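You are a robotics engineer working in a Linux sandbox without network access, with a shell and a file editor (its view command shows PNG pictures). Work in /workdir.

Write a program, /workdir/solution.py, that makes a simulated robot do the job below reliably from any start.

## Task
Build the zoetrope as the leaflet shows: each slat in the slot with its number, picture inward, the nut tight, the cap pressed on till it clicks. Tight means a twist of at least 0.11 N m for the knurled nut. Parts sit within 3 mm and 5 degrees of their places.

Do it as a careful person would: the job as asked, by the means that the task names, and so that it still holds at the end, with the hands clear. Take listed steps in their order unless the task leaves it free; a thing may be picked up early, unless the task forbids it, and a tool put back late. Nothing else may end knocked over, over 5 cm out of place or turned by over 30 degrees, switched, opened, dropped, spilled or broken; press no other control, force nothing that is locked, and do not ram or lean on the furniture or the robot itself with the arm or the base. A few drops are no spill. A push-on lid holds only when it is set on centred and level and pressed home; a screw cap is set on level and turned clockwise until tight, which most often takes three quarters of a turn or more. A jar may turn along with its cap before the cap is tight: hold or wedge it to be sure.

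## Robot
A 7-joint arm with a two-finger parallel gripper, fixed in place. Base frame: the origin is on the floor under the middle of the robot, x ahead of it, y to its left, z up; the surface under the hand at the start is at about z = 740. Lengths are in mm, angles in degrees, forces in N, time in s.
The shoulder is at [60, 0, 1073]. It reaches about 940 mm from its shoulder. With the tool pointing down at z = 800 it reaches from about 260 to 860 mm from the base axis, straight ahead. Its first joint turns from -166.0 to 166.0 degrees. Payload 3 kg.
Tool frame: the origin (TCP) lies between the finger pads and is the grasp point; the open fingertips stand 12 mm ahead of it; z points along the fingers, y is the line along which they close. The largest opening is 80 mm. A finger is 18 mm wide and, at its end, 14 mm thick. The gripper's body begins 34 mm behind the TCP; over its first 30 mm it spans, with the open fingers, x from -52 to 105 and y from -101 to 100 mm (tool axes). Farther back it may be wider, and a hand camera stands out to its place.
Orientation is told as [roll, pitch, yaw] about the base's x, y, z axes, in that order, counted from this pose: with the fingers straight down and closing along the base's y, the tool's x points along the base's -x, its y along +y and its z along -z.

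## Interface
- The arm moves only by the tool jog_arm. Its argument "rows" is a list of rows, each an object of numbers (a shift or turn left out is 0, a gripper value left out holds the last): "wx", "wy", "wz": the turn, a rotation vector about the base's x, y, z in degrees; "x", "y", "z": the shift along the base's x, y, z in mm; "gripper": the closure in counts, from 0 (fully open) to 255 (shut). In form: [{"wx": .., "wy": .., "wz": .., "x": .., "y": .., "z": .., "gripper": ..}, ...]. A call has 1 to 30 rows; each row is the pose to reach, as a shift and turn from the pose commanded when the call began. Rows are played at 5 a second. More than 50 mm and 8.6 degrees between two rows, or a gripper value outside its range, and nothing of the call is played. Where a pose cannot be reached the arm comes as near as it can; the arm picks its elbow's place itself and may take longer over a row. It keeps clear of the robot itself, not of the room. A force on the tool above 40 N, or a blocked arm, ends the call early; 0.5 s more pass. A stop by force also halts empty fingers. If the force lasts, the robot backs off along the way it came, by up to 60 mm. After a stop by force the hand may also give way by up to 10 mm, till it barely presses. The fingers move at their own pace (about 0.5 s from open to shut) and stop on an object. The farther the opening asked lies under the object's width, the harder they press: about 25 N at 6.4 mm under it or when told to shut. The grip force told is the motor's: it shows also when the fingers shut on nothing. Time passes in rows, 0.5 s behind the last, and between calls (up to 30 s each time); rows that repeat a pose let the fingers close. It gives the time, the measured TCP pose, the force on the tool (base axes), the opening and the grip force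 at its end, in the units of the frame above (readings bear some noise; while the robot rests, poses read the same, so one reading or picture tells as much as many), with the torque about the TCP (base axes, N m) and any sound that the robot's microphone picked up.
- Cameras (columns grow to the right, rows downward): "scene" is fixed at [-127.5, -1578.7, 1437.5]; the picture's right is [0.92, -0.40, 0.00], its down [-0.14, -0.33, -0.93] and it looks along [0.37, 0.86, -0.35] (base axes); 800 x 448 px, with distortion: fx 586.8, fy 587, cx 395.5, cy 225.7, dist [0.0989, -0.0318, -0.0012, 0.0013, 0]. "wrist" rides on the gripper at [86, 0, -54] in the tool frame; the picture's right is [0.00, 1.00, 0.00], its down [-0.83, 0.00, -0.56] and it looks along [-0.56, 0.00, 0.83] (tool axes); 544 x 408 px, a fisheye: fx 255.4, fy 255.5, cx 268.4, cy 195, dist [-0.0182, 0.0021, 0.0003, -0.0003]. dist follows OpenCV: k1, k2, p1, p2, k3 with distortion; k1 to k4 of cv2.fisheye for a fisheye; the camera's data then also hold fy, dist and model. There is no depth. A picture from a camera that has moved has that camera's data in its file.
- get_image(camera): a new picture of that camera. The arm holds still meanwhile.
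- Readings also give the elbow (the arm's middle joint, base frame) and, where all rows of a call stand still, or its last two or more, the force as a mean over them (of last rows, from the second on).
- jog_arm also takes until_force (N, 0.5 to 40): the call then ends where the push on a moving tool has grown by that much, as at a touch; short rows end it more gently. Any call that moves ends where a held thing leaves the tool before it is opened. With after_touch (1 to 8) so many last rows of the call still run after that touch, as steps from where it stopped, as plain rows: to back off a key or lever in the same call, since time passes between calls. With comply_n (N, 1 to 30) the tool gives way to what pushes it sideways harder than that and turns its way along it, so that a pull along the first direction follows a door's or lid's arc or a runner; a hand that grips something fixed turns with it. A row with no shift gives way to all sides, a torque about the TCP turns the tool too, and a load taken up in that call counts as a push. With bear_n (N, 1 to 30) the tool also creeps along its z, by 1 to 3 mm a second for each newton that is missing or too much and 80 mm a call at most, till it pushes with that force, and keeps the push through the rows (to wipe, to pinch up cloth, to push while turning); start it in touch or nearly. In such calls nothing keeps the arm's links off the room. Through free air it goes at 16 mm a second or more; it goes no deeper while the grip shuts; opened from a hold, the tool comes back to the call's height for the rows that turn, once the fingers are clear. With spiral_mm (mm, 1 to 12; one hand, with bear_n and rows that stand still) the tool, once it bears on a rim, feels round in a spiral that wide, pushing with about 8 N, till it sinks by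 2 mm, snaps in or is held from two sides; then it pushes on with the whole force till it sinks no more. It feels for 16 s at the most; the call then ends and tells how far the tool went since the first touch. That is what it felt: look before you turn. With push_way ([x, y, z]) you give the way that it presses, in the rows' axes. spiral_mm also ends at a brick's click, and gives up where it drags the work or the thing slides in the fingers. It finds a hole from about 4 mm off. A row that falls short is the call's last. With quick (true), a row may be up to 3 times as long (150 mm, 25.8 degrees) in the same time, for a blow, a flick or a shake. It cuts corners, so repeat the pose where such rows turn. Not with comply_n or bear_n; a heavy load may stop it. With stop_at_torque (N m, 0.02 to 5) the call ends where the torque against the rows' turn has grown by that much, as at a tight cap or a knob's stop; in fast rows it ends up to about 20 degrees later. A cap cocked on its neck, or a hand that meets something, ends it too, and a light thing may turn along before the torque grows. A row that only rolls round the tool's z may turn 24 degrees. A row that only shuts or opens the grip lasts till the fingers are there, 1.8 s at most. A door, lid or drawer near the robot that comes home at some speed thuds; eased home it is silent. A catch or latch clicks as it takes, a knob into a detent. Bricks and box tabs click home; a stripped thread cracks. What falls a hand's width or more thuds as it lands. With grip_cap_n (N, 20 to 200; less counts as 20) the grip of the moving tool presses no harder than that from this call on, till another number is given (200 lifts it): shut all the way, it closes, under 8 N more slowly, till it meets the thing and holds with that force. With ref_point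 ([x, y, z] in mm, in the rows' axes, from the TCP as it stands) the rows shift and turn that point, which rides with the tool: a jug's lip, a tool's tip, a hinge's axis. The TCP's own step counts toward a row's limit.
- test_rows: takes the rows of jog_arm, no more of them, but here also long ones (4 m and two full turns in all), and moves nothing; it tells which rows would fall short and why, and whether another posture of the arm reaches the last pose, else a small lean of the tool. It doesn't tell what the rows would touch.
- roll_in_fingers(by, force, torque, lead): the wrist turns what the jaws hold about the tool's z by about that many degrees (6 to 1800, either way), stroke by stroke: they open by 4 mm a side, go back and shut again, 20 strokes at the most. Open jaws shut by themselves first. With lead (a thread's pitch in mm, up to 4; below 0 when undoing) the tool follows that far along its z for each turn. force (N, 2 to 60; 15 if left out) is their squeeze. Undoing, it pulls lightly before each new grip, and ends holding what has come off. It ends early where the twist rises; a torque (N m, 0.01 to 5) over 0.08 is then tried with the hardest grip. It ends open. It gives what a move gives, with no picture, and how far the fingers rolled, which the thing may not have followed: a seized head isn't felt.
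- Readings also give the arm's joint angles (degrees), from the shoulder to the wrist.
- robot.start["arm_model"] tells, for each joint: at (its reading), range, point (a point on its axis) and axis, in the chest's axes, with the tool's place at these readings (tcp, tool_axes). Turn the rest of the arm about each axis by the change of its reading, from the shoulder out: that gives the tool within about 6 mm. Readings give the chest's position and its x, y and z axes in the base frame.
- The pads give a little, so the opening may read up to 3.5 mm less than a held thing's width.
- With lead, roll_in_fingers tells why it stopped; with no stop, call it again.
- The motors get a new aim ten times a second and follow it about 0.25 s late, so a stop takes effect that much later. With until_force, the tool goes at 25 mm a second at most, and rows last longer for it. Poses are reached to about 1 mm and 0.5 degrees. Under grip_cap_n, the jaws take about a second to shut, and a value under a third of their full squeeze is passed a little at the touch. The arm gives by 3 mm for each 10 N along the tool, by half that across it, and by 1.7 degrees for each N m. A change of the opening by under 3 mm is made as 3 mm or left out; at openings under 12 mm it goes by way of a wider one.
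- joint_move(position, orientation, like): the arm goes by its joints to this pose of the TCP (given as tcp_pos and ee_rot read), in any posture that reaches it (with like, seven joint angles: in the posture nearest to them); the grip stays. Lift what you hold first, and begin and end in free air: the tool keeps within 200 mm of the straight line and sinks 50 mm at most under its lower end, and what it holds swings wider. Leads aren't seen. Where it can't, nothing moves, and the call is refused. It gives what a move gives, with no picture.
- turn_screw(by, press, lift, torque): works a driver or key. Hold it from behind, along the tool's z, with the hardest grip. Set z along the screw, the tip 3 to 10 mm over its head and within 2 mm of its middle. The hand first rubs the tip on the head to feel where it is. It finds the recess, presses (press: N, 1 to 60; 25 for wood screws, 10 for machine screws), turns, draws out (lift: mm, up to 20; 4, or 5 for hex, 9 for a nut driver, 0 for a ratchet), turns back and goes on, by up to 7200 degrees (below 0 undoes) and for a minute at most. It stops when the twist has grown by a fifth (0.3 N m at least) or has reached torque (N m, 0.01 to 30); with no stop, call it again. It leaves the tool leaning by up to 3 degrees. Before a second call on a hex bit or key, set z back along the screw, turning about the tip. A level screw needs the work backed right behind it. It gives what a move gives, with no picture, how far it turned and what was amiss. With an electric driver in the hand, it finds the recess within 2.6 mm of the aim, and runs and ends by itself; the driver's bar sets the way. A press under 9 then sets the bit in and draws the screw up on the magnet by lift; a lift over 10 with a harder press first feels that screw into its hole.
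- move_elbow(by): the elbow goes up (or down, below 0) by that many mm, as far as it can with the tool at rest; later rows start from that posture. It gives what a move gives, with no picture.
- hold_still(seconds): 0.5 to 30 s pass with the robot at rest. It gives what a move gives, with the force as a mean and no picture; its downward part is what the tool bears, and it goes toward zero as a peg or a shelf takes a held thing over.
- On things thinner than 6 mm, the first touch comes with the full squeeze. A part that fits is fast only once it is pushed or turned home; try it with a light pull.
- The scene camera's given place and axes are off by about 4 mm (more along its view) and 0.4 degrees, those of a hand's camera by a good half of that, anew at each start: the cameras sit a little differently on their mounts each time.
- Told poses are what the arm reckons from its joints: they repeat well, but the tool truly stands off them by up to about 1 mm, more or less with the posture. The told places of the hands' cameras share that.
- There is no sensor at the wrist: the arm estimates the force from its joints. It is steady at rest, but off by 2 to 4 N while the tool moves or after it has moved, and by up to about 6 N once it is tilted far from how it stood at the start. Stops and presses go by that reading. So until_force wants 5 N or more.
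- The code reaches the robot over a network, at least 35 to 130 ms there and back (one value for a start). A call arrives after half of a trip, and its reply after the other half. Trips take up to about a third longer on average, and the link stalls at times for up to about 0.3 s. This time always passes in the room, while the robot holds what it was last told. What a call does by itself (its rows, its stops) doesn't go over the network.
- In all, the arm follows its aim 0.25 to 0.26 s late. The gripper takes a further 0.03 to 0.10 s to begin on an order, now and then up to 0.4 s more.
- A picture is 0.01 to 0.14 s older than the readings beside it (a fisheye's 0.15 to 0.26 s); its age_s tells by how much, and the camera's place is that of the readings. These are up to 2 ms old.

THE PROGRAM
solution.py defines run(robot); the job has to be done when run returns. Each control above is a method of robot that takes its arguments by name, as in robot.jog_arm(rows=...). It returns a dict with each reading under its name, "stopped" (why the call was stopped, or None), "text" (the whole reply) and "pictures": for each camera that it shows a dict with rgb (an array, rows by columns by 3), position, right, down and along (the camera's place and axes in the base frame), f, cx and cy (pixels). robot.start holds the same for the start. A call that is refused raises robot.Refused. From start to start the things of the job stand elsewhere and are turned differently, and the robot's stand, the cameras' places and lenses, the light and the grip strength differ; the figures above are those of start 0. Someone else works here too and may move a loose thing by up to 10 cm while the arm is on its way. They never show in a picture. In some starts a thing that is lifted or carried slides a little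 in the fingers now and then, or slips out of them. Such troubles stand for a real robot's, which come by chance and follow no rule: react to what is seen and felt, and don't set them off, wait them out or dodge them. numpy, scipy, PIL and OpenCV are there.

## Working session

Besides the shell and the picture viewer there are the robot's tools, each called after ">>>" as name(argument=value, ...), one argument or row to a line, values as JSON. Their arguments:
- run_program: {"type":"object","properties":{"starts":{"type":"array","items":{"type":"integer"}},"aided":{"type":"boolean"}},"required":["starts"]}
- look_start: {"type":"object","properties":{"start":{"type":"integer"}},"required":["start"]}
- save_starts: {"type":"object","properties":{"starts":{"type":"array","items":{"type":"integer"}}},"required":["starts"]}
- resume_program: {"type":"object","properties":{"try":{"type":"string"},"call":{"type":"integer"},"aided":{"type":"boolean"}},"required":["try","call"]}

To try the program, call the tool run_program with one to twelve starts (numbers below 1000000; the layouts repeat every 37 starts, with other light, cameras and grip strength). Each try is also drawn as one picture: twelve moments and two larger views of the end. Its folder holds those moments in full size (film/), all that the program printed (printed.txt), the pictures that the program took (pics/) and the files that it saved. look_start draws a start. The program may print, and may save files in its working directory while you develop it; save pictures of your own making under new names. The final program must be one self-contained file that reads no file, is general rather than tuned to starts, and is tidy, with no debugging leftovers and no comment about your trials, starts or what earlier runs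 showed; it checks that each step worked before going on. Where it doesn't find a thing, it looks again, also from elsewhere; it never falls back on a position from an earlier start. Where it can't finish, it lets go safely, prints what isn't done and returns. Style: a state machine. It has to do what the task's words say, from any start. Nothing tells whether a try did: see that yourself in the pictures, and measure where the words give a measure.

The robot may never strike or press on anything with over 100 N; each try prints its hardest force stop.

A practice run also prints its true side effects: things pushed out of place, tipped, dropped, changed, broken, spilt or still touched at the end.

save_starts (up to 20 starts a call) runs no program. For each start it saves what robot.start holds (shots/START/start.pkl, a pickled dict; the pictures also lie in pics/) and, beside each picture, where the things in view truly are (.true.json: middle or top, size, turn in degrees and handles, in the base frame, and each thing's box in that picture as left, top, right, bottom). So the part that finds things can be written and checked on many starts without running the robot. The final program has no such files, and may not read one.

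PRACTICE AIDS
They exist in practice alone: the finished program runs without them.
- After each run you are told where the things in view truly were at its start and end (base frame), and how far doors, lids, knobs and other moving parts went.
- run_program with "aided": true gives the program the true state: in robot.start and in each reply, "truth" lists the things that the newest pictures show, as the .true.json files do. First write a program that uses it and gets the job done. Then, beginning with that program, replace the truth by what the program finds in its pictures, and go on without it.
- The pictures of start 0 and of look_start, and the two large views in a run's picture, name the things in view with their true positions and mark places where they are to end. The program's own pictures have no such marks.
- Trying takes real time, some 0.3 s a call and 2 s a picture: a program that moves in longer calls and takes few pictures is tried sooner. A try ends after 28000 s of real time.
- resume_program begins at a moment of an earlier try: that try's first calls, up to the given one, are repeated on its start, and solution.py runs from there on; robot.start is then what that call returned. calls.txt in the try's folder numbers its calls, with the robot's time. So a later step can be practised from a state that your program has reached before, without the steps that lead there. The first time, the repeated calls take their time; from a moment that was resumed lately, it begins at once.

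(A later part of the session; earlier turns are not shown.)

```bash
cd /workdir && cat src/60_survey.py src/70_bench.py src/75_pilot.py
```

```text
# ---------------------------------------------------------------- finding things

TINTS = {"wood": (0.0, 0.0), "brown": (0.29, -0.09), "grey": (-0.18, -0.40), "green": (-0.53, -0.26),
         "red": (0.70, -0.28), "brass": (0.07, 0.55)}


def tone_of(colours):
    """Red over green, green over blue, and brightness, all as logarithms."""
    r, g, b = np.moveaxis(np.log(colours + 4), -1, 0)
    return np.stack([r - g, g - b, g], -1)


def wood_tone(views, centre, table):
    ring = at(centre, table) + np.array([115, 125, 135])[:, None, None] * heading(np.arange(0, 360, 5.0))
    return np.median(np.concatenate([tone_of(c[shown]) for c, shown in (view.sample(ring) for view in views)]), 0)


def likeness(tone, tint):
    """How much a tone, told against the bench's wood, looks like a tint and like no other."""
    near = {name: np.exp(-((tone[..., 0] - a) ** 2 + (tone[..., 1] - b) ** 2) / (0.008 + 0.09 * (a * a + b * b)))
            for name, (a, b) in TINTS.items()}
    return near[tint] / (sum(near.values()) + 0.03)


def ring_mean(image, step, inner, outer, twist=0):
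    """The mean over a ring round each point, optionally unwinding a phase that goes round with it."""
    x, y = np.mgrid[-int(outer / step):int(outer / step) + 1, -int(outer / step):int(outer / step) + 1] * step
    kernel = ((np.hypot(x, y) >= inner) & (np.hypot(x, y) <= outer)).astype(float)
    if twist:
        return fftconvolve(image, kernel * np.exp(1j * twist * np.arctan2(-y, -x)) / kernel.sum(), "same")
    return cv2.filter2D(image.astype(np.float32), -1, kernel / kernel.sum())


class Plan:
    """What several views show on one level of a square of the bench."""

    def __init__(self, views, centre, z, half, step, wood=np.zeros(3)):
        self.grid, self.step, self.wood = level_grid(centre, z, half, step), step, wood.astype(np.float32)
        self.colours, self.weights = [], []
        for view in views:
            colours, shown = view.sample(self.grid)
            steep = unit(view.origin - self.grid)[..., 2]
            self.colours.append(colours)
            self.weights.append((shown * np.clip(steep - 0.4, 0, 1) ** 2).astype(np.float32))

    def mean(self, measure):
        """The views' weighted mean of a measure of colour."""
        return sum(w * measure(c) for c, w in zip(self.colours, self.weights)) / (sum(self.weights) + 0.01)

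    def tint(self, name):
        return self.mean(lambda colours: likeness(tone_of(colours) - self.wood, name))

    def darker(self, than):
        return self.mean(lambda colours: np.clip((self.wood[2] - than - np.log(colours.max(-1) + 4)) / 0.4, 0, 1))

    def bare(self):
        """Where some view shows the bench's wood."""
        return np.max([(w > 0) * likeness(tone_of(c) - self.wood, "wood") for c, w in zip(self.colours, self.weights)], 0)

    def within(self, place, radius):
        return np.hypot(self.grid[..., 0] - place[0], self.grid[..., 1] - place[1]) < radius

    def peaks(self, score, least, spacing, most=4):
        """The cells where a score is best, best first."""
        score, found = score.copy(), []
        while len(found) < most and score.max() > least:
            found.append(np.unravel_index(score.argmax(), score.shape))
            score[self.within(self.grid[found[-1]], spacing)] = least
        return found

    def match(self, layers, facings):
        """How well each cell matches a pattern of boxes at best, and with which facing.

        A layer is an image with its boxes: weight, depth from and to, width from and to.
        """
        reach = int(max(np.abs(boxes)[:, 1:].max() for _, boxes in layers) * 1.1 / self.step)
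        x, y = np.mgrid[-reach:reach + 1, -reach:reach + 1] * self.step
        scores = np.zeros((len(facings), *self.grid.shape[:2]), np.float32)
        for score, (c, s, _) in zip(scores, heading(facings)):
            u, v = c * x + s * y, c * y - s * x
            for image, boxes in layers:
                masks = [(weight, (u >= u0) & (u <= u1) & (v >= v0) & (v <= v1)) for weight, u0, u1, v0, v1 in boxes]
                score += cv2.filter2D(image.astype(np.float32), -1, sum(w * m / m.sum() for w, m in masks))
        return scores.max(0), facings[scores.argmax(0)]


def rainbow(colours):
    """Hue as the angle of a complex number, and saturation as its size."""
    return (colours @ np.exp(2j * np.pi * np.arange(3) / 3)) / (colours.sum(-1) + 20)


def spot_disk(plan):
    """The middle of the disk's floor and the heading of slot 1, by the ring of hues; None if it does not show."""
    swirl = ring_mean(plan.mean(rainbow), plan.step, 28, 78, twist=1)
    for cell in plan.peaks(abs(swirl), 0.17, 100, 1):
        return np.r_[plan.grid[cell], np.degrees(np.angle(swirl[cell])) + np.mean(30 * np.arange(12) - SLAT_HUES)]
    return None


def spot_round(plan, tint, inner, outer, least, masked=False):
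    """Places where a ring or disc of this tint stands out from what is round it, best first."""
    alike = plan.tint(tint)
    score = ring_mean(alike, plan.step, inner, 0.9 * outer) - ring_mean(alike, plan.step, outer + 6, outer + 18)
    return [plan.grid[cell] for cell in plan.peaks(np.where(masked, 0, score), least, max(outer, 25))]


def spot_racks(plan, facing):
    """Rows of six black slat heads that face roughly this way, as middle and facing."""
    boxes = [(1 / 6, -3, 3, v - 18, v + 18) for v in (np.arange(6) - 2.5) * RACK_PITCH]
    boxes += [(-0.5, 14, 26, -150, 150), (-0.5, -26, -14, -150, 150), (-0.2, -3, 3, 164, 200), (-0.2, -3, 3, -200, -164)]
    score, facings = plan.match([(plan.darker(0.35), boxes)], facing + np.arange(-44, 45, 1.5))
    return [np.r_[plan.grid[cell], facings[cell]] for cell in plan.peaks(score, 0.15, 200)]


def spot_leaflet(plan, facing):
    """The middle of the leaflet's lower edge and its facing, by its pale patch with wood round it."""
    bare, half = plan.bare(), LEAFLET_WIDTH / 2
    pale = (1 - bare) * plan.tint("grey")
    score, facings = plan.match([(pale, [(1, -50, -2, -half, half)]),
                                 (bare, [(1, 2, 24, -half, half), (-1, -50, -2, -half, half),
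                                         (0.5, -50, 10, half + 4, half + 30), (0.5, -50, 10, -half - 30, -half - 4)])],
                                facing + np.arange(-44, 45, 2.0))
    for cell in plan.peaks(score, 1.7, 200, 1):
        return np.r_[plan.grid[cell], facings[cell]]
    return None


def slat_colour(views, slat):
    """The hue of the ball on a slat's picture, as by rainbow; 0 where no view faces it."""
    front = heading(slat[3])
    across, up = np.meshgrid(np.arange(-4, 4.1, 2), np.arange(PANEL_BOTTOM + 4, PANEL_TOP - 3, 1.5))
    points = slat[:3] + SLAT_THICK / 2 * front + across[..., None] * heading(slat[3] + 90) + up[..., None] * UP
    total, weight = 0j, 1e-3
    for view in views:
        facing = unit(view.origin - points[0, 0]) @ front
        colours, shown = view.sample(points)
        if facing > 0.2 and shown.all():
            hues = rainbow(colours).mean(1)
            order = np.argsort(abs(hues))
            total, weight = total + facing ** 2 * hues[order[-7:]].mean(), weight + facing ** 2
    return total / weight


# ---------------------------------------------------------------- what is known of the bench

def circle_points(centre, radius, z):
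    return at(centre, z) + radius * heading(np.linspace(0, 360, int(radius) + 6, endpoint=False))


def panel_points(pose, depths, width, heights):
    """Rows of points across something that faces along pose[3], one for each depth and height."""
    across = np.linspace(-width / 2, width / 2, int(width / 8) + 2)[:, None] * heading(pose[3] + 90)
    return np.concatenate([pose[:3] + d * heading(pose[3]) + h * UP + across
                           for d, h in np.broadcast(depths, heights)])


def slat_points(pose):
    return panel_points(pose, [[-SLAT_THICK / 2], [SLAT_THICK / 2]], SLAT_WIDTH, np.linspace(16, SLAT_HEIGHT, 9))


def slot_pose(drum, number, turned=0.0):
    """The pose of a slat in this slot of the drum, picture inward."""
    out = drum[3] + turned - 30 * (number - 1)
    return np.r_[drum[:3] + SLOT_RADIUS * heading(out), out + 180]


@dataclass
class Rack:
    """The middle of the slats' lower ends with the way they face, and each slot's number (0 when empty)."""
    pose: np.ndarray
    numbers: list

    def slot(self, index):
        return self.pose + np.r_[(index - 2.5) * RACK_PITCH * heading(self.pose[3] + 90), 0]

    def filled(self):
        return [index for index, number in enumerate(self.numbers) if number]


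class Bench:
    """Where everything was seen last."""

    def __init__(self):
        self.table = 740.0
        self.wood = np.zeros(3)
        self.bare = None
        self.foot = None
        self.drum = None
        self.hoop = None
        self.leaflet = None
        self.loose = {}
        self.racks = []
        self.stack = []
        self.seated = set()

    def stack_level(self, part):
        """The height at which a part's underside rests on the spindle."""
        return self.table + FOOT_TOP + sum(below.height for below in PARTS[:PARTS.index(part)])

    def slot(self, number, turned=0.0):
        return slot_pose(self.drum, number, turned)

    def rack_of(self, number):
        return next(((rack, rack.numbers.index(number)) for rack in self.racks if number in rack.numbers), None)

    def tallest(self):
        """The height of the highest thing but the leaflet."""
        return self.drum[2] + SLAT_HEIGHT if self.seated else self.table + SPINDLE_TOP + 10

    def solids(self, without=None):
        """Points on everything that stands on the bench, but for one part, slat number or "hoop"."""
        table, points = self.table, [np.zeros((1, 3))]
        if self.foot is not None:
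            points += [circle_points(self.foot, r, table + z) for r, z in ((FOOT_RADIUS, 9), (45, 15), (22, FOOT_TOP))]
            points += [circle_points(self.foot, 9 if CAP in self.stack else 4, table + z)
                       for z in np.arange(SPINDLE_TOP + 9 * (CAP in self.stack), FOOT_TOP, -10)]
        if self.drum is not None and without is not DISK:
            points += [circle_points(self.drum, r, self.drum[2] - DISK_FLOOR + z)
                       for r, z in ((DISK_RADIUS, DISK_RIM), (82, DISK_RIM), (DISK.radius, DISK.height))]
        if self.hoop is not None and without != "hoop":
            points += [circle_points(self.hoop, r, self.hoop[2]) for r in (HOOP_INNER, HOOP_SKIRT)]
        points += [circle_points(place, r, table + part.height) for part, place in self.loose.items()
                   if part is not without for r in (3, part.radius)]
        points += [slat_points(self.slot(number)) for number in self.seated if number != without]
        for rack in self.racks:
            points.append(panel_points(rack.pose, np.linspace(-RACK_WIDTH, RACK_WIDTH, 5) / 2, RACK_LENGTH,
                                       RACK_HEIGHT - RACK_FLOOR))
            points += [slat_points(rack.slot(index)) for index in rack.filled() if rack.numbers[index] != without]
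        if self.leaflet is not None:
            heights = np.arange(0, LEAFLET_HEIGHT + 8, 10.0)
            points.append(panel_points(self.leaflet, -heights / np.tan(np.radians(LEAFLET_SLOPE)), LEAFLET_WIDTH, heights))
            points.append(panel_points(self.leaflet, np.arange(-195, 0, 15), LEAFLET_WIDTH, 3))
        return np.concatenate(points)


# ---------------------------------------------------------------- moving clear of things

# Boxes in the tool frame, mirrored in y: x from and to, y from and to, z from and to.
HAND = np.array([[-21, 21, 0, 102, -100, -34], [-53, 0, 0, 17, -86, -44], [73, 113, 0, 16, -95, -50],
                 [0, 80, 0, 16, -100, -68], [-44, 44, 0, 44, -170, -100]], float)
FINGERS = np.array([[-9, 9, 0, 14.5, -5, 12], [-10, 10, 0, 27, -34, -5]], float)
LINK_RADIUS = 62


@dataclass
class Grip:
    """A pose of the tool with its opening, and how much it is disliked."""
    place: np.ndarray
    axes: np.ndarray
    opening: float
    cost: float = 0.0

    def raised(self, by):
        return Grip(self.place + by * UP, self.axes, self.opening, self.cost)


def box_distance(points, boxes):
    outside = np.maximum(np.maximum(boxes[:, 0::2] - points[:, None], points[:, None] - boxes[:, 1::2]), 0)
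    return np.sqrt((outside ** 2).sum(-1).min(initial=1e6))


def box_depth(boxes, axes):
    """How far below the TCP the lowest corner of mirrored boxes lies."""
    return max(np.maximum(-axes[2] * low, -axes[2] * high).sum()
               for low, high in (([x0, -y1, z0], [x1, y1, z1]) for x0, x1, _, y1, z0, z1 in boxes))


def finger_boxes(opening):
    return FINGERS + np.array([0, 0, 1, 1, 0, 0]) * opening / 2


class Pilot:
    """Chooses poses that the arm reaches with room to spare, and takes it there over the top of things."""

    def __init__(self, arm, bench):
        self.arm, self.chain, self.bench = arm, arm.chain, bench
        self.load = None

    def room(self, grip, solids):
        """The hand's least distance from the bench and these points; the fingers may come a little nearer."""
        local = (solids[np.abs(solids - grip.place).max(1) < 220] - grip.place) @ grip.axes
        local[:, 1] = abs(local[:, 1])
        return min(box_distance(local, HAND), box_distance(local, finger_boxes(grip.opening)) + 4,
                   grip.place[2] - box_depth(HAND, grip.axes) - self.bench.table)

    def link_room(self, joints, solids):
        tip, tool, points, _ = self.chain.forward(joints)
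        centres = np.r_[[tip - 207 * tool[:, 2]], np.linspace(points[5], points[3], 6)[:3]]
        near = solids[solids[:, 2] > centres[:, 2].min() - 120]
        return np.linalg.norm(near[:, None] - centres, axis=2).min(initial=1e3) - LINK_RADIUS

    def reaches(self, grip, rises=(0,)):
        return all(self.chain.solve(grip.place + rise * UP, grip.axes) is not None for rise in rises)

    def choose(self, grips, without=None, rises=(0,)):
        """The least disliked grip that has room and can be reached at all these rises; None if there is none."""
        solids = self.bench.solids(without)
        rated = [(grip.cost + np.clip(25 - room, 0, 25) ** 2 / 8, index)
                 for index, grip in enumerate(grips) if (room := self.room(grip, solids)) > 4]
        for _, index in sorted(rated):
            grip = grips[index]
            if self.reaches(grip, rises) and self.link_room(self.chain.solve(grip.place, grip.axes), solids) > 5:
                return grip
        return None

    def within_reach(self, place, axes):
        """The nearest place at this height and azimuth that the arm reaches; None if there is none."""
        inward = heading(self.chain.azimuth(place)) * np.sign(550 - apart(place, self.chain.shoulder))
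        return next((place + shift * inward for shift in range(0, 200, 10)
                     if self.chain.solve(place + shift * inward, axes) is not None), None)

    def _climb(self, place, axes, height):
        """Places from here up to a height, straight above it as far as the arm's reach allows."""
        way = [np.array(place, float)]
        for z in np.linspace(place[2], height, int(np.ceil((height - place[2]) / 30)) + 1)[1:]:
            way.append(self.within_reach(at(way[-1], z), axes))
            if way[-1] is None:
                return None
        return way

    def _swing_is_clear(self, start, end, solids):
        tall = solids[solids[:, 2] > self.bench.table + 60]
        for joints in np.linspace(start, end, int(np.abs(end - start).max() / 4) + 2):
            place, axes = self.chain.forward(joints)[:2]
            room = min(self.room(Grip(place, axes, 80), tall), self.link_room(joints, tall))
            if self.load is not None:
                load_axes, box = self.load
                room = min(room, box_distance((tall - place) @ axes @ load_axes, box))
            if room < 12:
                return False
        return True

    def _route(self, goal, without):
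        """The way up, the joints to swing through and the way down."""
        arm, solids = self.arm, self.bench.solids(without)
        drop = 12 if self.load is None else -self.load[1][0, 4]
        lowest = max(self.bench.tallest() + drop + 16, arm.aim[2], goal.place[2])
        for height, via in product(np.arange(lowest, max(1100, lowest + 1), 40), (False, True)):
            up, down = self._climb(arm.aim, arm.aim_axes, height), self._climb(goal.place, goal.axes, height)
            if up is None or down is None:
                continue
            start, end = self.chain.solve(up[-1], arm.aim_axes, arm.joints), self.chain.solve(down[-1], goal.axes)
            if end is None:
                continue
            stops = [arm.joints if start is None else start, end]
            if via:
                middle = (stops[0] + end) / 2
                stops.insert(1, np.r_[middle[0], -15, 0, 130, 0, 60, middle[6]])
            if all(self._swing_is_clear(a, b, solids) for a, b in zip(stops, stops[1:])):
                return up, stops, down[::-1]
        raise Setback("there is no clear way to the next pose")

    def travel(self, goal, without=None):
        """Goes up, swings across and comes down to a pose; empty fingers take its opening on the way."""
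        arm = self.arm
        up, stops, down = self._route(goal, without)
        arm.follow([(place, arm.aim_axes) for place in up[1:]])
        if self.load is None and abs(arm.gap - goal.opening) > 3:
            arm.fingers(goal.opening, 1)
        legs = [joints for a, b in zip(stops, stops[1:])
                for joints in np.linspace(a, b, int(abs(b[0] - a[0]) / 60) + 2)[1:]]
        for joints in legs[:-1]:
            arm.swing_to(*self.chain.forward(joints)[:2], joints)
        arm.swing_to(down[0], goal.axes, legs[-1])
        arm.follow([(place, goal.axes) for place in down[1:]])
```

```bash
cd /workdir && cat src/78_scout.py; cat dev/rec.py dev/y2.py dev/off.py
```

```text
# ---------------------------------------------------------------- looking for things

# Turn from the azimuth, height above the bench, lean, and shift outward and to the left.
CALIBRATION_POSES = [(-90, 250, 0, 0, 0), (-90, 165, 0, 30, -30), (0, 165, 0, 0, 50), (0, 190, 25, 75, -40),
                     (90, 165, 0, -30, -30), (90, 250, 0, 0, 60), (180, 165, 0, 0, 0), (90, 190, 22, 0, 60)]


class Scout:
    """Takes pictures, and enters what they show in the bench's model."""

    def __init__(self, arm, bench, pilot):
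        self.arm, self.bench, self.pilot = arm, bench, pilot

    def look_from(self, place, axes):
        place = self.pilot.within_reach(place, axes)
        if place is None:
            raise Setback("a place to look from is out of reach")
        self.pilot.travel(Grip(place, axes, 80))
        return self.arm.look()

    def plan(self, views, centre, height, half, step):
        return Plan(views, centre, self.bench.table + height, half, step, self.bench.wood)

    def sweep(self, reach, azimuths, lean):
        chain = self.arm.chain
        if abs(azimuths[-1] - self.arm.joints[0]) < abs(azimuths[0] - self.arm.joints[0]):
            azimuths = azimuths[::-1]
        return [self.look_from(chain.polar(reach, a, self.bench.table + 320), tool_axes(a, lean)) for a in azimuths]

    def calibrate_on_disk(self):
        bench = self.bench
        azimuth, shots = self.arm.chain.azimuth(bench.drum[:3]), []
        for spin, height, lean, out, left in CALIBRATION_POSES:
            place = at(bench.drum, bench.table + height) + out * heading(azimuth) + left * heading(azimuth + 90)
            shots.append(self.look_from(place, tool_axes(azimuth + spin, lean)).shot)
        errors, table, left_over = calibrate(shots, bench.drum, bench.table)
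        if left_over > 0.5:
            raise Setback("the pictures of the disk do not agree")
        self.arm.errors, bench.table = errors, table
        return [View(shot, errors) for shot in shots]

    def survey(self, shift):
        """Looks over the whole bench, sets the camera right, and finds the kit."""
        arm, bench = self.arm, self.bench
        views = self.sweep(400, np.arange(-105, 106, 35) + shift, 0)
        bench.drum = spot_disk(self.plan(views, arm.chain.shoulder, DISK_FLOOR, 850, 4))
        if bench.drum is None:
            raise Setback("the disk does not show")
        bench.wood = wood_tone(views, bench.drum, bench.table)
        near = self.calibrate_on_disk()
        views = [View(view.shot, arm.errors) for view in views]
        if not (self.find_drum(near, 30) and self.find_foot(views, arm.chain.shoulder, 850)):
            raise Setback("the disk or the foot does not show")
        views += self.sweep(660, arm.chain.azimuth(bench.foot) + np.arange(-66, 67, 22) + shift / 2, 20)
        self.chart(views)

    def chart(self, views):
        bench = self.bench
        if not (self.find_foot(views, bench.foot, 110) and self.find_hoop(views, bench.foot, 700)):
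            raise Setback("the foot or the hoop does not show")
        facing = bearing_of(bench.hoop - bench.drum[:3]) + 90
        facing += 180 * (heading(facing) @ (self.arm.chain.shoulder - bench.foot) < 0)
        low = self.plan(views, bench.foot, 2, 800, 4)
        bench.leaflet = spot_leaflet(low, facing)
        bench.bare = low.grid, cv2.distanceTransform((cv2.medianBlur(low.bare(), 5) > 0.5).astype(np.uint8),
                                                    cv2.DIST_L2, 5) * low.step
        if bench.leaflet is None or not self.find_racks(views, facing):
            raise Setback("the leaflet or a rack does not show")
        low, high = (self.plan(views, bench.foot, height, 750, 3) for height in (10, 30))
        for part in (COLUMN, BEARING, COLLAR, NUT, CAP):
            self.find_part(part, views, high if part is COLUMN else low, least=0.25)

    def find_drum(self, views, half):
        """Finds the disk within this distance of where it was."""
        bench = self.bench
        guess = spot_disk(Plan(views, bench.drum, bench.drum[2], half + 80, 2.0))
        if guess is None:
            return False
        guess[2] = (bench.stack_level(DISK) if DISK in bench.stack else bench.table) + DISK_FLOOR
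        fit = fit_outline(views, drum_outline, guess, [10, 10, 0.01, 10], 7, lines=True)
        if fit.share(30) > 0.5:
            bench.drum = fit.x
        return fit.share(30) > 0.5

    def find_foot(self, views, centre, half):
        plan = self.plan(views, centre, FOOT_EDGE, half + FOOT_RADIUS, 3)
        for guess in spot_round(plan, "green", 0, FOOT_RADIUS, 0.4):
            fit = fit_outline(views, foot_outline, guess, [10, 10, 0.01], 7)
            if fit.share(30) > 0.4:
                self.bench.foot = fit.x
                return True
        return False

    def find_hoop(self, views, centre, half):
        plan = self.plan(views, centre, HOOP_HEIGHT, half + HOOP_SKIRT, 3)
        for guess in spot_round(plan, "red", HOOP_INNER, HOOP_SKIRT + 8, 0.3):
            fit = fit_outline(views, hoop_outline, [*guess, 0, 0], [10, 10, 0.01, 0.01, 0.01], 7)
            if fit.share(40) > 0.3:
                self.bench.hoop = fit.x[:3]
                return True
        return False

    def find_racks(self, views, facing):
        """Finds both racks, and numbers their slats by the hues of the balls."""
        bench = self.bench
        fits = [fit_outline(views, partial(rack_outline, range(6)), np.r_[at(guess, bench.table + RACK_FLOOR), guess[3]],
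                            [8, 8, 0.01, 3], 5)
                for guess in spot_racks(self.plan(views, bench.foot, RACK_FLOOR + SLAT_HEIGHT - 5, 600, 3), facing)]
        racks = [Rack(fit.x, []) for fit in sorted(fits, key=Fit.share)[-2:]]
        colours = np.array([slat_colour(views, rack.slot(index)) for rack in racks for index in range(6)])
        if len(colours) < 12 or abs(colours).min() < 0.08:
            return False
        off = abs(wrap(np.degrees(np.angle(colours))[:, None] - SLAT_HUES))
        slats, numbers = linear_sum_assignment(off ** 2)
        if off[slats, numbers].max() > 25:
            return False
        bench.racks = [Rack(rack.pose, [int(n) + 1 for n in row]) for rack, row in zip(racks, numbers.reshape(2, 6))]
        return True

    def find_part(self, part, views, plan, least):
        """Finds a small part that stands on the bench, by its tint and then by its outline."""
        bench = self.bench
        masked = plan.within(bench.drum, DISK_RADIUS * (DISK not in bench.stack))
        masked |= plan.within(bench.hoop, HOOP_SKIRT + 4) & ~plan.within(bench.hoop, HOOP_INNER - 4)
        depth, side = ((plan.grid - bench.leaflet[:3]) @ heading(bench.leaflet[3] + a) for a in (0, 90))
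        masked |= (depth < 0) & (abs(side) < LEAFLET_WIDTH / 2)
        fits = [fit_outline(views, partial(part_outline, part), [*at(guess, bench.table + part.height), 0, 0],
                            [10, 10, 0.01, 0.01, 0.01], 5)
                for guess in spot_round(plan, part.tint, part.hole, part.radius, 0.2, masked)]
        best = max(fits, key=Fit.share, default=None)
        self.fits = fits
        if best is None or best.share() < least:
            return False
        bench.loose[part] = best.x[:3]
        return True

    def refind(self, thing, views, half):
        """Finds a part, the foot or the hoop within this distance of where it was."""
        bench = self.bench
        if thing is DISK:
            return self.find_drum(views, half)
        if thing == "foot":
            return self.find_foot(views, bench.foot, half)
        if thing == "hoop":
            return self.find_hoop(views, bench.hoop, half)
        plan = self.plan(views, bench.loose[thing], thing.height - 4, half + 2 * thing.radius, 3 if half > 60 else 1.5)
        return self.find_part(thing, views, plan, 0.35 if half > 60 else 0.5)

    def look_over(self, place, height, spins=(0, -120)):
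        """Views from above a place, with the hand turned in several ways."""
        azimuth = self.arm.chain.azimuth(place)
        return [self.look_from(at(place, self.bench.table + height), tool_axes(azimuth - spin)) for spin in spins]

    def search(self, thing, place):
        """Looks for a thing from farther and farther up."""
        views = []
        for height, spins, half in ((230, (60, -120), 150), (320, (0, -90, -180), 350)):
            views += self.look_over(place, height, spins)
            if self.refind(thing, views, half):
                return
        raise Lost(f"the {getattr(thing, 'name', thing)} is not where it was")

    def check_slat(self, view, number):
        """Measures a slat in its rack anew; None if it does not show there."""
        rack, index = self.bench.rack_of(number)
        fit = fit_outline([view], partial(rack_outline, rack.filled()), rack.pose, [5, 5, 0.01, 1], 5)
        own = fit_outline([view], slat_outline, Rack(fit.x, []).slot(index), [0.5, 0.5, 0.01, 0.3], 2)
        colour = slat_colour([view], own.x)
        self.fits = fit, own, colour
        if own.share() < 0.5 or abs(colour) < 0.08 or abs(wrap(np.degrees(np.angle(colour)) - SLAT_HUES[number - 1])) > 25:
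            return None
        rack.pose = fit.x
        return own.x



# ---- dev only
import pickle, time, traceback
np.set_printoptions(precision=1, suppress=True, linewidth=200)
class Rec:
    count = 0; truth = []; calls = 0
_look = Arm.look
def _rec_look(self):
    self.settle()
    o = self.robot.get_image(camera="wrist")
    Rec.truth = o.get('truth', [])
    pic = o['pictures']['wrist']
    pickle.dump(dict(pic=pic, p=self.place, R=self.axes, gap=self.gap, errors=self.errors, truth=Rec.truth), open('p%03d.pkl' % Rec.count, 'wb'))
    Rec.count += 1
    return View(Shot(pic, self.place, self.axes, self.gap), self.errors)
Arm.look = _rec_look
def tr(name):
    return [t for t in Rec.truth if name in t['name']]
def note_in_hand(self, view):
    arm, bench = self.arm, self.bench
    if len(bench.stack) < 6:
        part = self.part
        top = arm.place + arm.axes @ self.held + part.height * UP
        a = fit_outline([view], partial(part_outline, part), [*top, 0, 0], [5, 5, .01, .01, .01], 4)
        b = fit_outline([view], partial(part_outline, part), [*top, 0, 0], [5, 5, 5, 8, 8], 4)
        t = tr(part.name)
        print('   hand', part.name, self.held, 'gap', arm.gap, 'fix', (a.x[:3] - top) @ arm.axes, '%.2f' % a.share(), 'free', (b.x[:3] - top) @ arm.axes, b.x[3:], '%.2f' % b.share(),
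              'true', [((t['centre'] + part.height / 2 * UP - top) @ arm.axes, t.get('tilt')) for t in t], 'foot', bench.foot[:2])
    else:
        mid = arm.place + arm.axes @ self.held + 48 * UP
        t = min(tr('slat'), key=lambda t: np.linalg.norm(t['centre'] - mid), default=None)
        print('   hand', self.number, self.style, self.held, 'gap', arm.gap, 'true', t and ((t['centre'] - mid) @ arm.axes, t.get('tilt')), 'drum', bench.drum)
Job.note_in_hand = note_in_hand
_step = Job.step
def step(self, state):
    print('%s t=%.0f p=%d' % (state.name, self.arm.reply['t'], Rec.count))
    return _step(self, state)
Job.step = step
_td = Arm.touch_down
def td(self, z, force, step=2.0):
    r = _td(self, z, force, step)
    if r: print('   touch', self.place, 'aim z %.1f' % z, self.force, self.reply['stopped'][:40] if self.reply['stopped'] else None)
    return r
Arm.touch_down = td
def run(robot):
    job = Job(robot)
    try:
        job.run()
    except (Setback, GiveUp) as e:
        print('FAILED', repr(e), job.arm.place, job.arm.gap, 'p', Rec.count)
        if isinstance(e, Setback):
            job.arm.settle(2); job.arm.look(); print([(t['name'][-6:], t['centre'], t.get('tilt')) for t in Rec.truth if t.get('tilt')])
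import sys; sys.path.insert(0,'/workdir/dev')
from sol import *
from vu import load, save, mont, plane
import glob, os, pickle, time
np.set_printoptions(precision=2, suppress=True, linewidth=170)
E0 = np.r_[np.load('/workdir/tmp/m0b.npy')[:6], -0.67, 0.03, 0]
def S(f):
    d = load(f); return Shot(d['pic'], np.array(d['p']), d['R'], d['gap'])
def V(f, e=None):
    if not f.startswith('/'):
        run, name = f.split('/'); f = '%s/%s.pkl' % (glob.glob('/workdir/runs/%s*' % run)[0], name)
    d = load(f)
    return View(S(f), d.get('errors', E0) if e is None else e)
def draw(v, outline, fit, i=0, s=1.5, crop=None):
    im = cv2.resize(v.shot.picture['rgb'], None, fx=s, fy=s, interpolation=cv2.INTER_CUBIC)
    P = (v.pixels(outline(fit.x, v.origin)[0]) + .5) * s - .5
    for p, a, g in zip(P, fit.seen[i], fit.met[i]):
        if a: cv2.circle(im, tuple(p.round().astype(int)), 1, (0, 255, 0) if g else (0, 0, 255), -1)
    if crop:
        c = P.mean(0).astype(int); im = np.pad(im, ((crop, crop), (crop, crop), (0, 0)))[max(c[1], 0):c[1] + 2 * crop, max(c[0], 0):c[0] + 2 * crop]
    return im
def out(ims, cols, f='a'): save('/workdir/tmp/%s.png' % f, mont(ims, cols))
T = load('/workdir/data/T.pkl')
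def true(s, n):
    k = [k for k in T[s] if n in k]
    return T[s][k[0]] if k else []
def cal(s):
    f = '/workdir/data/%d/cal.pkl' % s
    if not os.path.exists(f):
        fs = sorted(glob.glob('/workdir/data/%d/c?.pkl' % s))
        if len(fs) < 6: return np.zeros(9), 740.0
        e, t, r = calibrate([S(x) for x in fs], np.array(true(s, 'disk')[0]['centre']), 740.0)
        print('cal', s, e, t, r)
        pickle.dump((e, t), open(f, 'wb'))
    return load(f)
def surv(s):
    e, t = cal(s)
    return [View(S(f), e) for f in ['/workdir/data/%d/s%d.pkl' % (s, k) for k in range(11)] if os.path.exists(f)], t
def P(run, i, e=None):
    """run like '033_start0'; picture i"""
    d = load('/workdir/runs/%s/p%03d.pkl' % (run, i))
    v = View(Shot(d['pic'], np.array(d['p']), d['R'], d['gap']), d['errors'] if e is None else e); v.truth = d['truth']
    return v
class FakeRobot:
    def __init__(self, s): self.start = load('/workdir/shots/%d/start.pkl' % (s % 37))
def offline(run, table=739.5):
    """Survey replayed from the pictures of a run."""
    s = int(run.split('start')[1])
    arm = Arm(FakeRobot(s)); bench = Bench(); pilot = Pilot(arm, bench); scout = Scout(arm, bench, pilot)
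    arm.errors = load('/workdir/runs/%s/p015.pkl' % run)['errors']; bench.table = table
    vs = [P(run, i, arm.errors) for i in range(22)]
    bench.drum = spot_disk(scout.plan(vs[:7], arm.chain.shoulder, DISK_FLOOR, 850, 4)); bench.wood = wood_tone(vs[:7], bench.drum, table)
    scout.find_drum(vs[7:15], 30); scout.find_foot(vs[:7], arm.chain.shoulder, 850)
    return arm, bench, pilot, scout, vs
def truths(vs):
    t = {}
    for v in vs:
        for x in v.truth: t.setdefault(x['name'], {})[tuple(x['centre'])] = x
    return t
```

```bash
cd /workdir && cat src/80_job.py
```

```text
# ---------------------------------------------------------------- ways to take hold

YAWS = np.arange(0, 360, 15.0)
SLAT_GRIP = SLAT_HEIGHT - 8
HOOP_GRIP = 17


def part_grips(part, place, table):
    """Grips across a round part; leaning ones reach farther and nearer."""
    opening = 2 * part.radius + 16
    for yaw, lean in product(YAWS, (0, 10, -10, 20, 28, 36)):
        axes = tool_axes(yaw, lean)
        height = max(part.grip, box_depth(finger_boxes(opening), axes) + 1.5)
        yield Grip(at(place, table + height), axes, opening, 40 * (lean != 0) + abs(lean))


def slat_grip(pose, side, lean):
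    """A grip on the faces of an upright slat, with the camera to one side, leaning in the slat's plane."""
    return Grip(pose[:3] + SLAT_GRIP * UP, tool_axes(pose[3] + 90 * side, lean), 22, abs(lean))


def pinch_grips(pose):
    """Grips on the very top of a seated slat, which may lean across it."""
    for side, roll in product((1, -1), (0, 10, -10, 20, -20, 28, -28)):
        axes = tool_axes(pose[3] + 90 * side, 0, roll)
        yield Grip(pose[:3] + (SLAT_HEIGHT - 3) * UP - 8 * axes[:, 2], axes, 24, 2 * abs(roll))


def hoop_grips(place, table):
    for out, side in product(YAWS, (1, -1)):
        yield Grip(at(place + (HOOP_INNER + HOOP_OUTER) / 2 * heading(out), table + HOOP_GRIP), tool_axes(out + 90 * side), 34)


def is_upright(axes):
    return axes[2, 2] < -0.995


# ---------------------------------------------------------------- the job

class State(Enum):
    SURVEY = auto()
    CHOOSE = auto()
    FETCH_PART = auto()
    BRING_NEARER = auto()
    THREAD_PART = auto()
    TIGHTEN_NUT = auto()
    PRESS_CAP = auto()
    FETCH_SLAT = auto()
    SEAT_SLAT = auto()
    TURN_DRUM = auto()
    STRAIGHTEN = auto()
    FETCH_HOOP = auto()
    SEAT_HOOP = auto()
    INSPECT = auto()
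    RECOVER = auto()
    DONE = auto()


class Job:
    """The state machine: each state is a method of its name that returns the next state."""

    def __init__(self, robot):
        self.arm, self.bench = Arm(robot), Bench()
        self.pilot = Pilot(self.arm, self.bench)
        self.scout = Scout(self.arm, self.bench, self.pilot)
        self.surveys = 0
        self.held = None
        self.style = None

    def run(self):
        state = State.SURVEY
        while state is not State.DONE:
            state = self.step(state)

    def step(self, state):
        return getattr(self, state.name.lower())()

    @property
    def part(self):
        return PARTS[len(self.bench.stack)]

    @property
    def number(self):
        return min(set(range(1, 13)) - self.bench.seated)

    def survey(self):
        self.surveys += 1
        self.scout.survey(17 * (1 - self.surveys % 2))
        return State.CHOOSE

    def choose(self):
        if len(self.bench.stack) < len(PARTS):
            return State.FETCH_PART
        return State.FETCH_SLAT if len(self.bench.seated) < 12 else State.STRAIGHTEN

    # Holding and letting go

    def take(self, grip, width, middle, half, drop):
        """Goes down to a grip, shuts the fingers on a thing of this width, and lifts it a little."""
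        arm = self.arm
        arm.line(at(grip.place, arm.aim[2]), grip.axes, grip.opening)
        if arm.touch_down(grip.place[2], 12, step=5):
            raise Setback("the fingers met something on their way down")
        arm.line(grip.place, rest=1)
        arm.fingers(0)
        if not -4.5 < arm.gap - width < 2.5:
            raise Setback(f"the fingers shut to {arm.gap:.1f} mm instead of {width} mm")
        offset = middle - arm.place
        self.held = offset @ arm.axes
        self.pilot.load = arm.axes.T, np.array([[*(offset[0] + [-half, half]), *(offset[1] + [-half, half]), -drop, 10]])
        arm.lift(24, step=8)
        self.check_hold()

    def check_hold(self):
        if self.arm.gap < 2.5:
            raise Setback("the fingers hold nothing")

    def release(self, opening, rise, rows=3, step=8.0):
        self.arm.fingers(opening, rows)
        self.held = self.pilot.load = None
        self.arm.lift(rise, step=step)

    def feel_in(self, bottom, enough, force, shifts):
        """Lowers what is held towards a height; where it lands too high, tries again a little to the sides."""
        arm = self.arm
        middle = arm.aim
        for shift in shifts:
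            arm.line(at(middle + arm.aim_axes @ [*shift, 0], arm.aim[2]), step=3, rest=2)
            touched = arm.touch_down(bottom, force)
            self.check_hold()
            if not touched or arm.place[2] < enough:
                return
            arm.lift(4)
        raise Setback("it does not go in")

    # The parts on the spindle

    def fetch_part(self):
        arm, bench, part = self.arm, self.bench, self.part
        if part is not DISK and part not in bench.loose:
            raise Lost(f"the {part.name} has not been seen")
        spot = lambda: bench.drum[:3] if part is DISK else bench.loose[part]
        planned = spot()
        grip = self.pilot.choose(self.near_first(part_grips(part, planned, bench.table)), part, rises=(0, 45))
        if grip is None:
            raise GiveUp(f"there is no way to take hold of the {part.name}")
        self.pilot.travel(grip.raised(45), part)
        if not self.scout.refind(part, [arm.look()], 30):
            self.scout.search(part, planned)
            return State.FETCH_PART
        if apart(spot(), planned) > 5:
            return State.FETCH_PART
        grip.place = at(spot(), grip.place[2])
        self.take(grip, 2 * part.radius, at(spot(), bench.table), DISK_RADIUS if part is DISK else part.radius,
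                  grip.place[2] - bench.table)
        self.held[1] = 0
        self.style = grip
        return State.THREAD_PART if is_upright(grip.axes) else State.BRING_NEARER

    def near_first(self, grips):
        """The same grips, with a small cost for turning the hand."""
        return [replace(grip, cost=grip.cost + np.linalg.norm(turn_between(self.arm.aim_axes, grip.axes)) / 60)
                for grip in grips]

    def bring_nearer(self):
        """Sets a part that could only be taken leaning down where it can be taken upright."""
        arm, bench, pilot, part = self.arm, self.bench, self.pilot, self.part
        radius = DISK_RADIUS if part is DISK else part.radius
        solids = bench.solids(part)
        grid, margin = (layer[::5, ::5] for layer in bench.bare)
        reach = np.linalg.norm((grid - arm.chain.shoulder)[..., :2], axis=-1)
        spots = grid[(margin > 45) & (reach > 370) & (reach < 740)]
        for spot in sorted(spots, key=lambda place: apart(place, arm.place)):
            if np.linalg.norm((solids - spot)[:, :2], axis=1).min() < radius + 55:
                continue
            spins = (turn([0, 0, spin]) for spin in range(-180, 180, 30))
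            down = pilot.choose(self.near_first(replace(self.style, place=at(spot, self.style.place[2] + 0.7),
                                                        axes=spin @ self.style.axes) for spin in spins), part, (0, 45))
            again = down and pilot.choose(list(part_grips(part, spot, bench.table)), part, (0, 45))
            if again and is_upright(again.axes):
                break
        else:
            raise GiveUp(f"there is no free place for the {part.name}")
        pilot.travel(down.raised(14), part)
        self.check_hold()
        arm.touch_down(down.place[2], 8)
        self.release(down.opening, 45)
        if part is DISK:
            bench.drum[:2] = spot[:2]
        else:
            bench.loose[part] = at(spot, bench.table + part.height)
        return State.FETCH_PART

    def over_spindle(self, axes, gap):
        return at(self.bench.foot, self.bench.table + SPINDLE_TOP + gap) - axes @ self.held

    def thread_part(self):
        arm, bench, part = self.arm, self.bench, self.part
        grips = [Grip(self.over_spindle(tool_axes(yaw), 14), tool_axes(yaw), 2 * part.radius + 14) for yaw in YAWS]
        for grip in grips:
            spin = turn_between(self.style.axes, grip.axes)[2]
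            grip.cost = -8 * self.easy_slats(spin) if part is DISK else abs(wrap(bearing_of(grip.axes[:, 0]) - arm.chain.azimuth(bench.foot) - 180 - 45)) / 10
        hover = self.pilot.choose([grip.raised(-35) for grip in grips], part, rises=(-30, 0, 35))
        if hover is None:
            raise GiveUp("the spindle is out of reach")
        self.pilot.travel(hover.raised(35), part)
        view = arm.look()
        self.check_hold()
        if part is not DISK and not self.find_spindle([view]):
            raise Setback("the foot is not where it was")
        self.note_in_hand(view)
        arm.line(self.over_spindle(hover.axes, 3), step=6)
        below = -(hover.axes @ self.held)[2]
        rest = bench.stack_level(part) + below
        if part is CAP:
            return State.PRESS_CAP
        if part is NUT:
            self.feel_in(rest, bench.table + SPINDLE_TOP + below - 8, 8, SEARCH)
            return State.TIGHTEN_NUT
        bottom = max(rest + 1.5, bench.table + SPINDLE_TOP - 32)
        self.feel_in(bottom, bottom + 3, 10, SEARCH)
        self.release(hover.opening, bench.table + SPINDLE_TOP + 40 - arm.aim[2], step=15)
        if part is DISK:
            bench.drum[:3] = at(bench.foot, bench.stack_level(DISK) + DISK_FLOOR)
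        bench.loose.pop(part, None)
        bench.stack.append(part)
        self.find_spindle([arm.look()])
        return State.CHOOSE

    def note_in_hand(self, view):
        pass

    def find_spindle(self, views):
        if DISK not in self.bench.stack:
            return self.scout.refind("foot", views, 20)
        found = self.scout.refind(DISK, views, 20)
        if found:
            self.bench.foot = at(self.bench.drum, self.bench.foot[2])
        return found

    def tighten_nut(self):
        arm, bench = self.arm, self.bench
        for _ in range(5):
            reply = arm.call("roll_in_fingers", by=720, force=15, torque=0.16, lead=1.0)
            if "rose to the torque" in reply["text"]:
                break
        else:
            raise Setback("the nut does not get tight")
        arm.line(at(bench.foot, arm.aim[2]))
        arm.fingers(0)
        before = arm.moment[2]
        for _ in range(4):
            arm.line(arm.aim, turn([0, 0, -2.5]) @ arm.aim_axes, rest=2)
            arm.settle()
            print("twist", arm.moment[2] - before, arm.moment, arm.place)
            if arm.moment[2] - before > 0.22:
                break
        self.release(2 * NUT.radius + 14, 50)
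        bench.loose.pop(NUT, None)
        bench.stack.append(NUT)
        self.find_spindle([arm.look()])
        return State.CHOOSE

    def press_cap(self):
        arm, bench = self.arm, self.bench
        below = -(arm.aim_axes @ self.held)[2]
        home = bench.table + SPINDLE_TOP - 9 + below
        self.feel_in(home - 3, home + 4, 8, SEARCH)
        for _ in range(14):
            arm.play(arm.rows_to(arm.aim - 1.2 * UP, rest=2))
            if "snap" in arm.reply["text"] or "click" in arm.reply["text"]:
                break
        else:
            raise Setback("the cap does not click")
        print("cap", arm.place, arm.force)
        arm.line(at(arm.aim, arm.place[2]))
        self.release(2 * CAP.radius + 14, 40)
        bench.loose.pop(CAP, None)
        bench.stack.append(CAP)
        self.find_spindle([arm.look()])
        return State.CHOOSE

    # The slats

    def slat_styles(self, number):
        """The sides and leans with which a slat can be taken from its rack, best first."""
        rack, index = self.bench.rack_of(number)
        return [(side, lean) for lean, side in product((0, 10, -10, 20, 28), (1, -1))
                if self.pilot.choose([slat_grip(rack.slot(index), side, lean)], number, rises=(0, 110))]

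    def slat_style(self, number, styles, slot):
        return next((style for style in styles if self.pilot.reaches(slat_grip(slot, *style), (0, 25))), None)

    def easy_slats(self, turned, most=12):
        """How many of the next slats could go in one after another with the drum turned by this much."""
        bench = self.bench
        drum = np.r_[at(bench.foot, bench.stack_level(DISK) + DISK_FLOOR), bench.drum[3] + turned]
        for count, number in enumerate(range(self.number, 13)):
            if not all(self.slat_style(number, self.styles(number), slot_pose(drum, number, spin)) for spin in (-5, 5)):
                return count
        return 13 - self.number

    def styles(self, number):
        cache = self.__dict__.setdefault("_styles", {})
        if (number, self.number) not in cache:
            cache[number, self.number] = self.slat_styles(number)
        return cache[number, self.number]

    def fetch_slat(self):
        arm, bench, number = self.arm, self.bench, self.number
        styles = self.slat_styles(number)
        if not styles:
            raise GiveUp(f"slat {number} is out of reach")
        style = self.slat_style(number, styles, bench.slot(number))
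        if style is None:
            return State.TURN_DRUM
        rack, index = bench.rack_of(number)
        grip, front = slat_grip(rack.slot(index), *style), heading(rack.pose[3])
        stands = [Grip(grip.place + 90 * front + rise * UP, grip.axes, grip.opening, rise / 10) for rise in (45, 75, 105, 135)]
        stand = self.pilot.choose(stands)
        if stand is None:
            raise GiveUp(f"there is no place from which to look at slat {number}")
        self.pilot.travel(stand)
        pose = self.scout.check_slat(arm.look(), number)
        if pose is None:
            raise Lost(f"slat {number} is not where it was")
        grip = slat_grip(pose, *style)
        self.pilot.travel(grip.raised(30), number)
        self.style = style
        self.take(grip, SLAT_THICK, pose[:3], SLAT_WIDTH / 2, SLAT_GRIP)
        self.held[1] = 0
        rack.numbers[index] = 0
        return State.SEAT_SLAT

    def over_slot(self, gap):
        slot = self.bench.slot(self.number)
        grip = slat_grip(slot, *self.style)
        return replace(grip, place=slot[:3] + gap * UP - grip.axes @ self.held)

    def seat_slat(self):
        arm, bench = self.arm, self.bench
        rim = DISK_RIM - DISK_FLOOR
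        self.pilot.travel(self.over_slot(rim + 10))
        view = arm.look()
        self.check_hold()
        if not self.find_spindle([view]):
            raise Setback("the drum is not where it was")
        self.note_in_hand(view)
        above = self.over_slot(rim + 4)
        arm.line(above.place, above.axes, step=4, swing=2)
        floor = self.over_slot(0).place[2]
        self.feel_in(floor + 3, floor + 4.5, 7, SLOT_SEARCH)
        arm.line(at(arm.aim, floor + 0.5), step=1, rest=3)
        if arm.place[2] > floor + 2.5:
            raise Setback("the slat does not go down")
        self.release(8.5, 24, rows=8, step=6)
        bench.seated.add(self.number)
        return State.CHOOSE

    def turn_drum(self):
        """Turns the drum by a seated slat, so that the next slots come within reach."""
        gains = sorted(((self.easy_slats(by) - abs(by) / 100, by) for by in range(-165, 166, 15) if by), reverse=True)
        for gain, by in gains:
            if self.easy_slats(by) and self.turn_by(by):
                return State.CHOOSE
        raise GiveUp("the drum cannot be turned as the next slat needs it")

    def turn_by(self, by):
        arm, bench, pilot = self.arm, self.bench, self.pilot
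        arc = lambda number, side, step: [slat_grip(bench.slot(number, angle), side, 0)
                                          for angle in np.linspace(0, by, int(abs(by) / step) + 2)]
        for number, side in product(sorted(bench.seated, reverse=True), (1, -1)):
            grips = arc(number, side, 10)
            if all(pilot.reaches(grip) for grip in grips) and all(pilot.choose([grip], number) for grip in grips[:1]):
                break
        else:
            return False
        pilot.travel(grips[0].raised(35))
        if not self.find_spindle([arm.look()]):
            raise Setback("the drum is not where it was")
        grips = arc(number, side, 3)
        arm.line(grips[0].raised(25).place, grips[0].axes)
        arm.line(grips[0].place, step=8, rest=1)
        arm.fingers(0)
        self.check_hold()
        arm.follow([(grip.place, grip.axes) for grip in grips + 2 * grips[-1:]])
        self.release(8.5, 24, rows=8, step=6)
        bench.drum[3] += by
        arm.lift(25)
        self.find_spindle([arm.look()])
        return True

    def drum_views(self):
        views = self.scout.look_over(self.bench.drum[:3], 260, (90, -90))
        if not self.find_spindle(views):
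            raise Setback("the drum is not where it was")
        return views

    def straighten(self):
        """Pinches the tops of slats that lean, since the hoop only goes over upright ones."""
        arm, bench = self.arm, self.bench
        leans = slat_leans(self.drum_views(), bench.drum)
        print("leans", leans)
        if np.isnan(leans).any():
            raise Setback("a slat does not show in the drum")
        crooked = [int(k) + 1 for k in np.flatnonzero(abs(leans) > 2)]
        for number in crooked:
            grip = self.pilot.choose(self.near_first(pinch_grips(bench.slot(number))), number, rises=(0, 30))
            if grip is None:
                if not any(self.turn_by(by) for by in (90, -90, 60, -60)):
                    raise GiveUp(f"slat {number} is out of reach")
                break
            self.pilot.travel(grip.raised(25))
            arm.line(grip.place, step=10, rest=1)
            slant = np.arccos(-grip.axes[2, 2])
            arm.fingers(6.2 * np.cos(slant) + 6 * np.sin(slant), 8)
            arm.lift(12, step=4)
        return State.STRAIGHTEN if crooked else State.FETCH_HOOP

    # The hoop

    def fetch_hoop(self):
        arm, bench = self.arm, self.bench
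        planned = bench.hoop
        grip = self.pilot.choose(self.near_first(hoop_grips(planned, bench.table)), "hoop", rises=(0, 80))
        if grip is None:
            raise GiveUp("there is no way to take hold of the hoop")
        self.pilot.travel(grip.raised(80), "hoop")
        if not self.scout.refind("hoop", [arm.look()], 30):
            self.scout.search("hoop", planned)
            return State.FETCH_HOOP
        if apart(bench.hoop, planned) > 5:
            return State.FETCH_HOOP
        grip.place = grip.place + at(bench.hoop - planned, 0)
        self.take(grip, HOOP_OUTER - HOOP_INNER, bench.hoop, HOOP_SKIRT, HOOP_GRIP + 15)
        self.style = grip
        return State.SEAT_HOOP

    def seat_hoop(self):
        arm, bench = self.arm, self.bench
        top = at(bench.drum, bench.drum[2] + SLAT_HEIGHT + 3)
        grips = [Grip(top + 24 * UP - tool_axes(yaw) @ self.held, tool_axes(yaw), 24) for yaw in YAWS]
        for grip in grips:
            grip.cost = abs(apart(grip.place, arm.chain.shoulder) - 540) / 20
        self.pilot.travel(self.pilot.choose(self.near_first(grips), "hoop", rises=(-24, 0)), "hoop")
        expected = top + 24 * UP
        for gap in (19, 15):
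            view = arm.look()
            self.check_hold()
            self.find_spindle([view])
            fit = fit_outline([view], hoop_outline, [*expected, 0, 0], [10, 10, 10, 5, 5], 7)
            print("hoop in hand", fit.x, fit.share())
            level = turn([-fit.x[3], -fit.x[4], 0])
            expected = at(bench.drum, top[2] + gap)
            arm.line(expected + level @ (arm.aim - fit.x[:3]), level @ arm.aim_axes, step=3, swing=1, rest=2)
        arm.lift(2.8 - 15, step=1.5, rest=2)
        self.release(24, 40, rows=5)
        bench.hoop = top
        return State.INSPECT

    def inspect(self):
        bench = self.bench
        views = self.drum_views()
        fit = fit_outline(views, hoop_outline, [*bench.hoop + 3 * UP, 0, 0], [10, 10, 10, 5, 5], 7)
        print("final", fit.x - np.r_[bench.hoop, 0, 0], fit.share(), slat_leans(views, bench.drum))
        return State.DONE


SEARCH = [(0, 0), (0.9, 0), (-0.9, 0), (0, 0.9), (0, -0.9), (1.8, 0), (-1.8, 0), (1.2, 1.2), (-1.2, -1.2), (1.2, -1.2), (-1.2, 1.2)]
SLOT_SEARCH = [(0, 0), (1.5, 0), (-1.5, 0), (0, 1.2), (0, -1.2), (3, 0), (-3, 0)]
```

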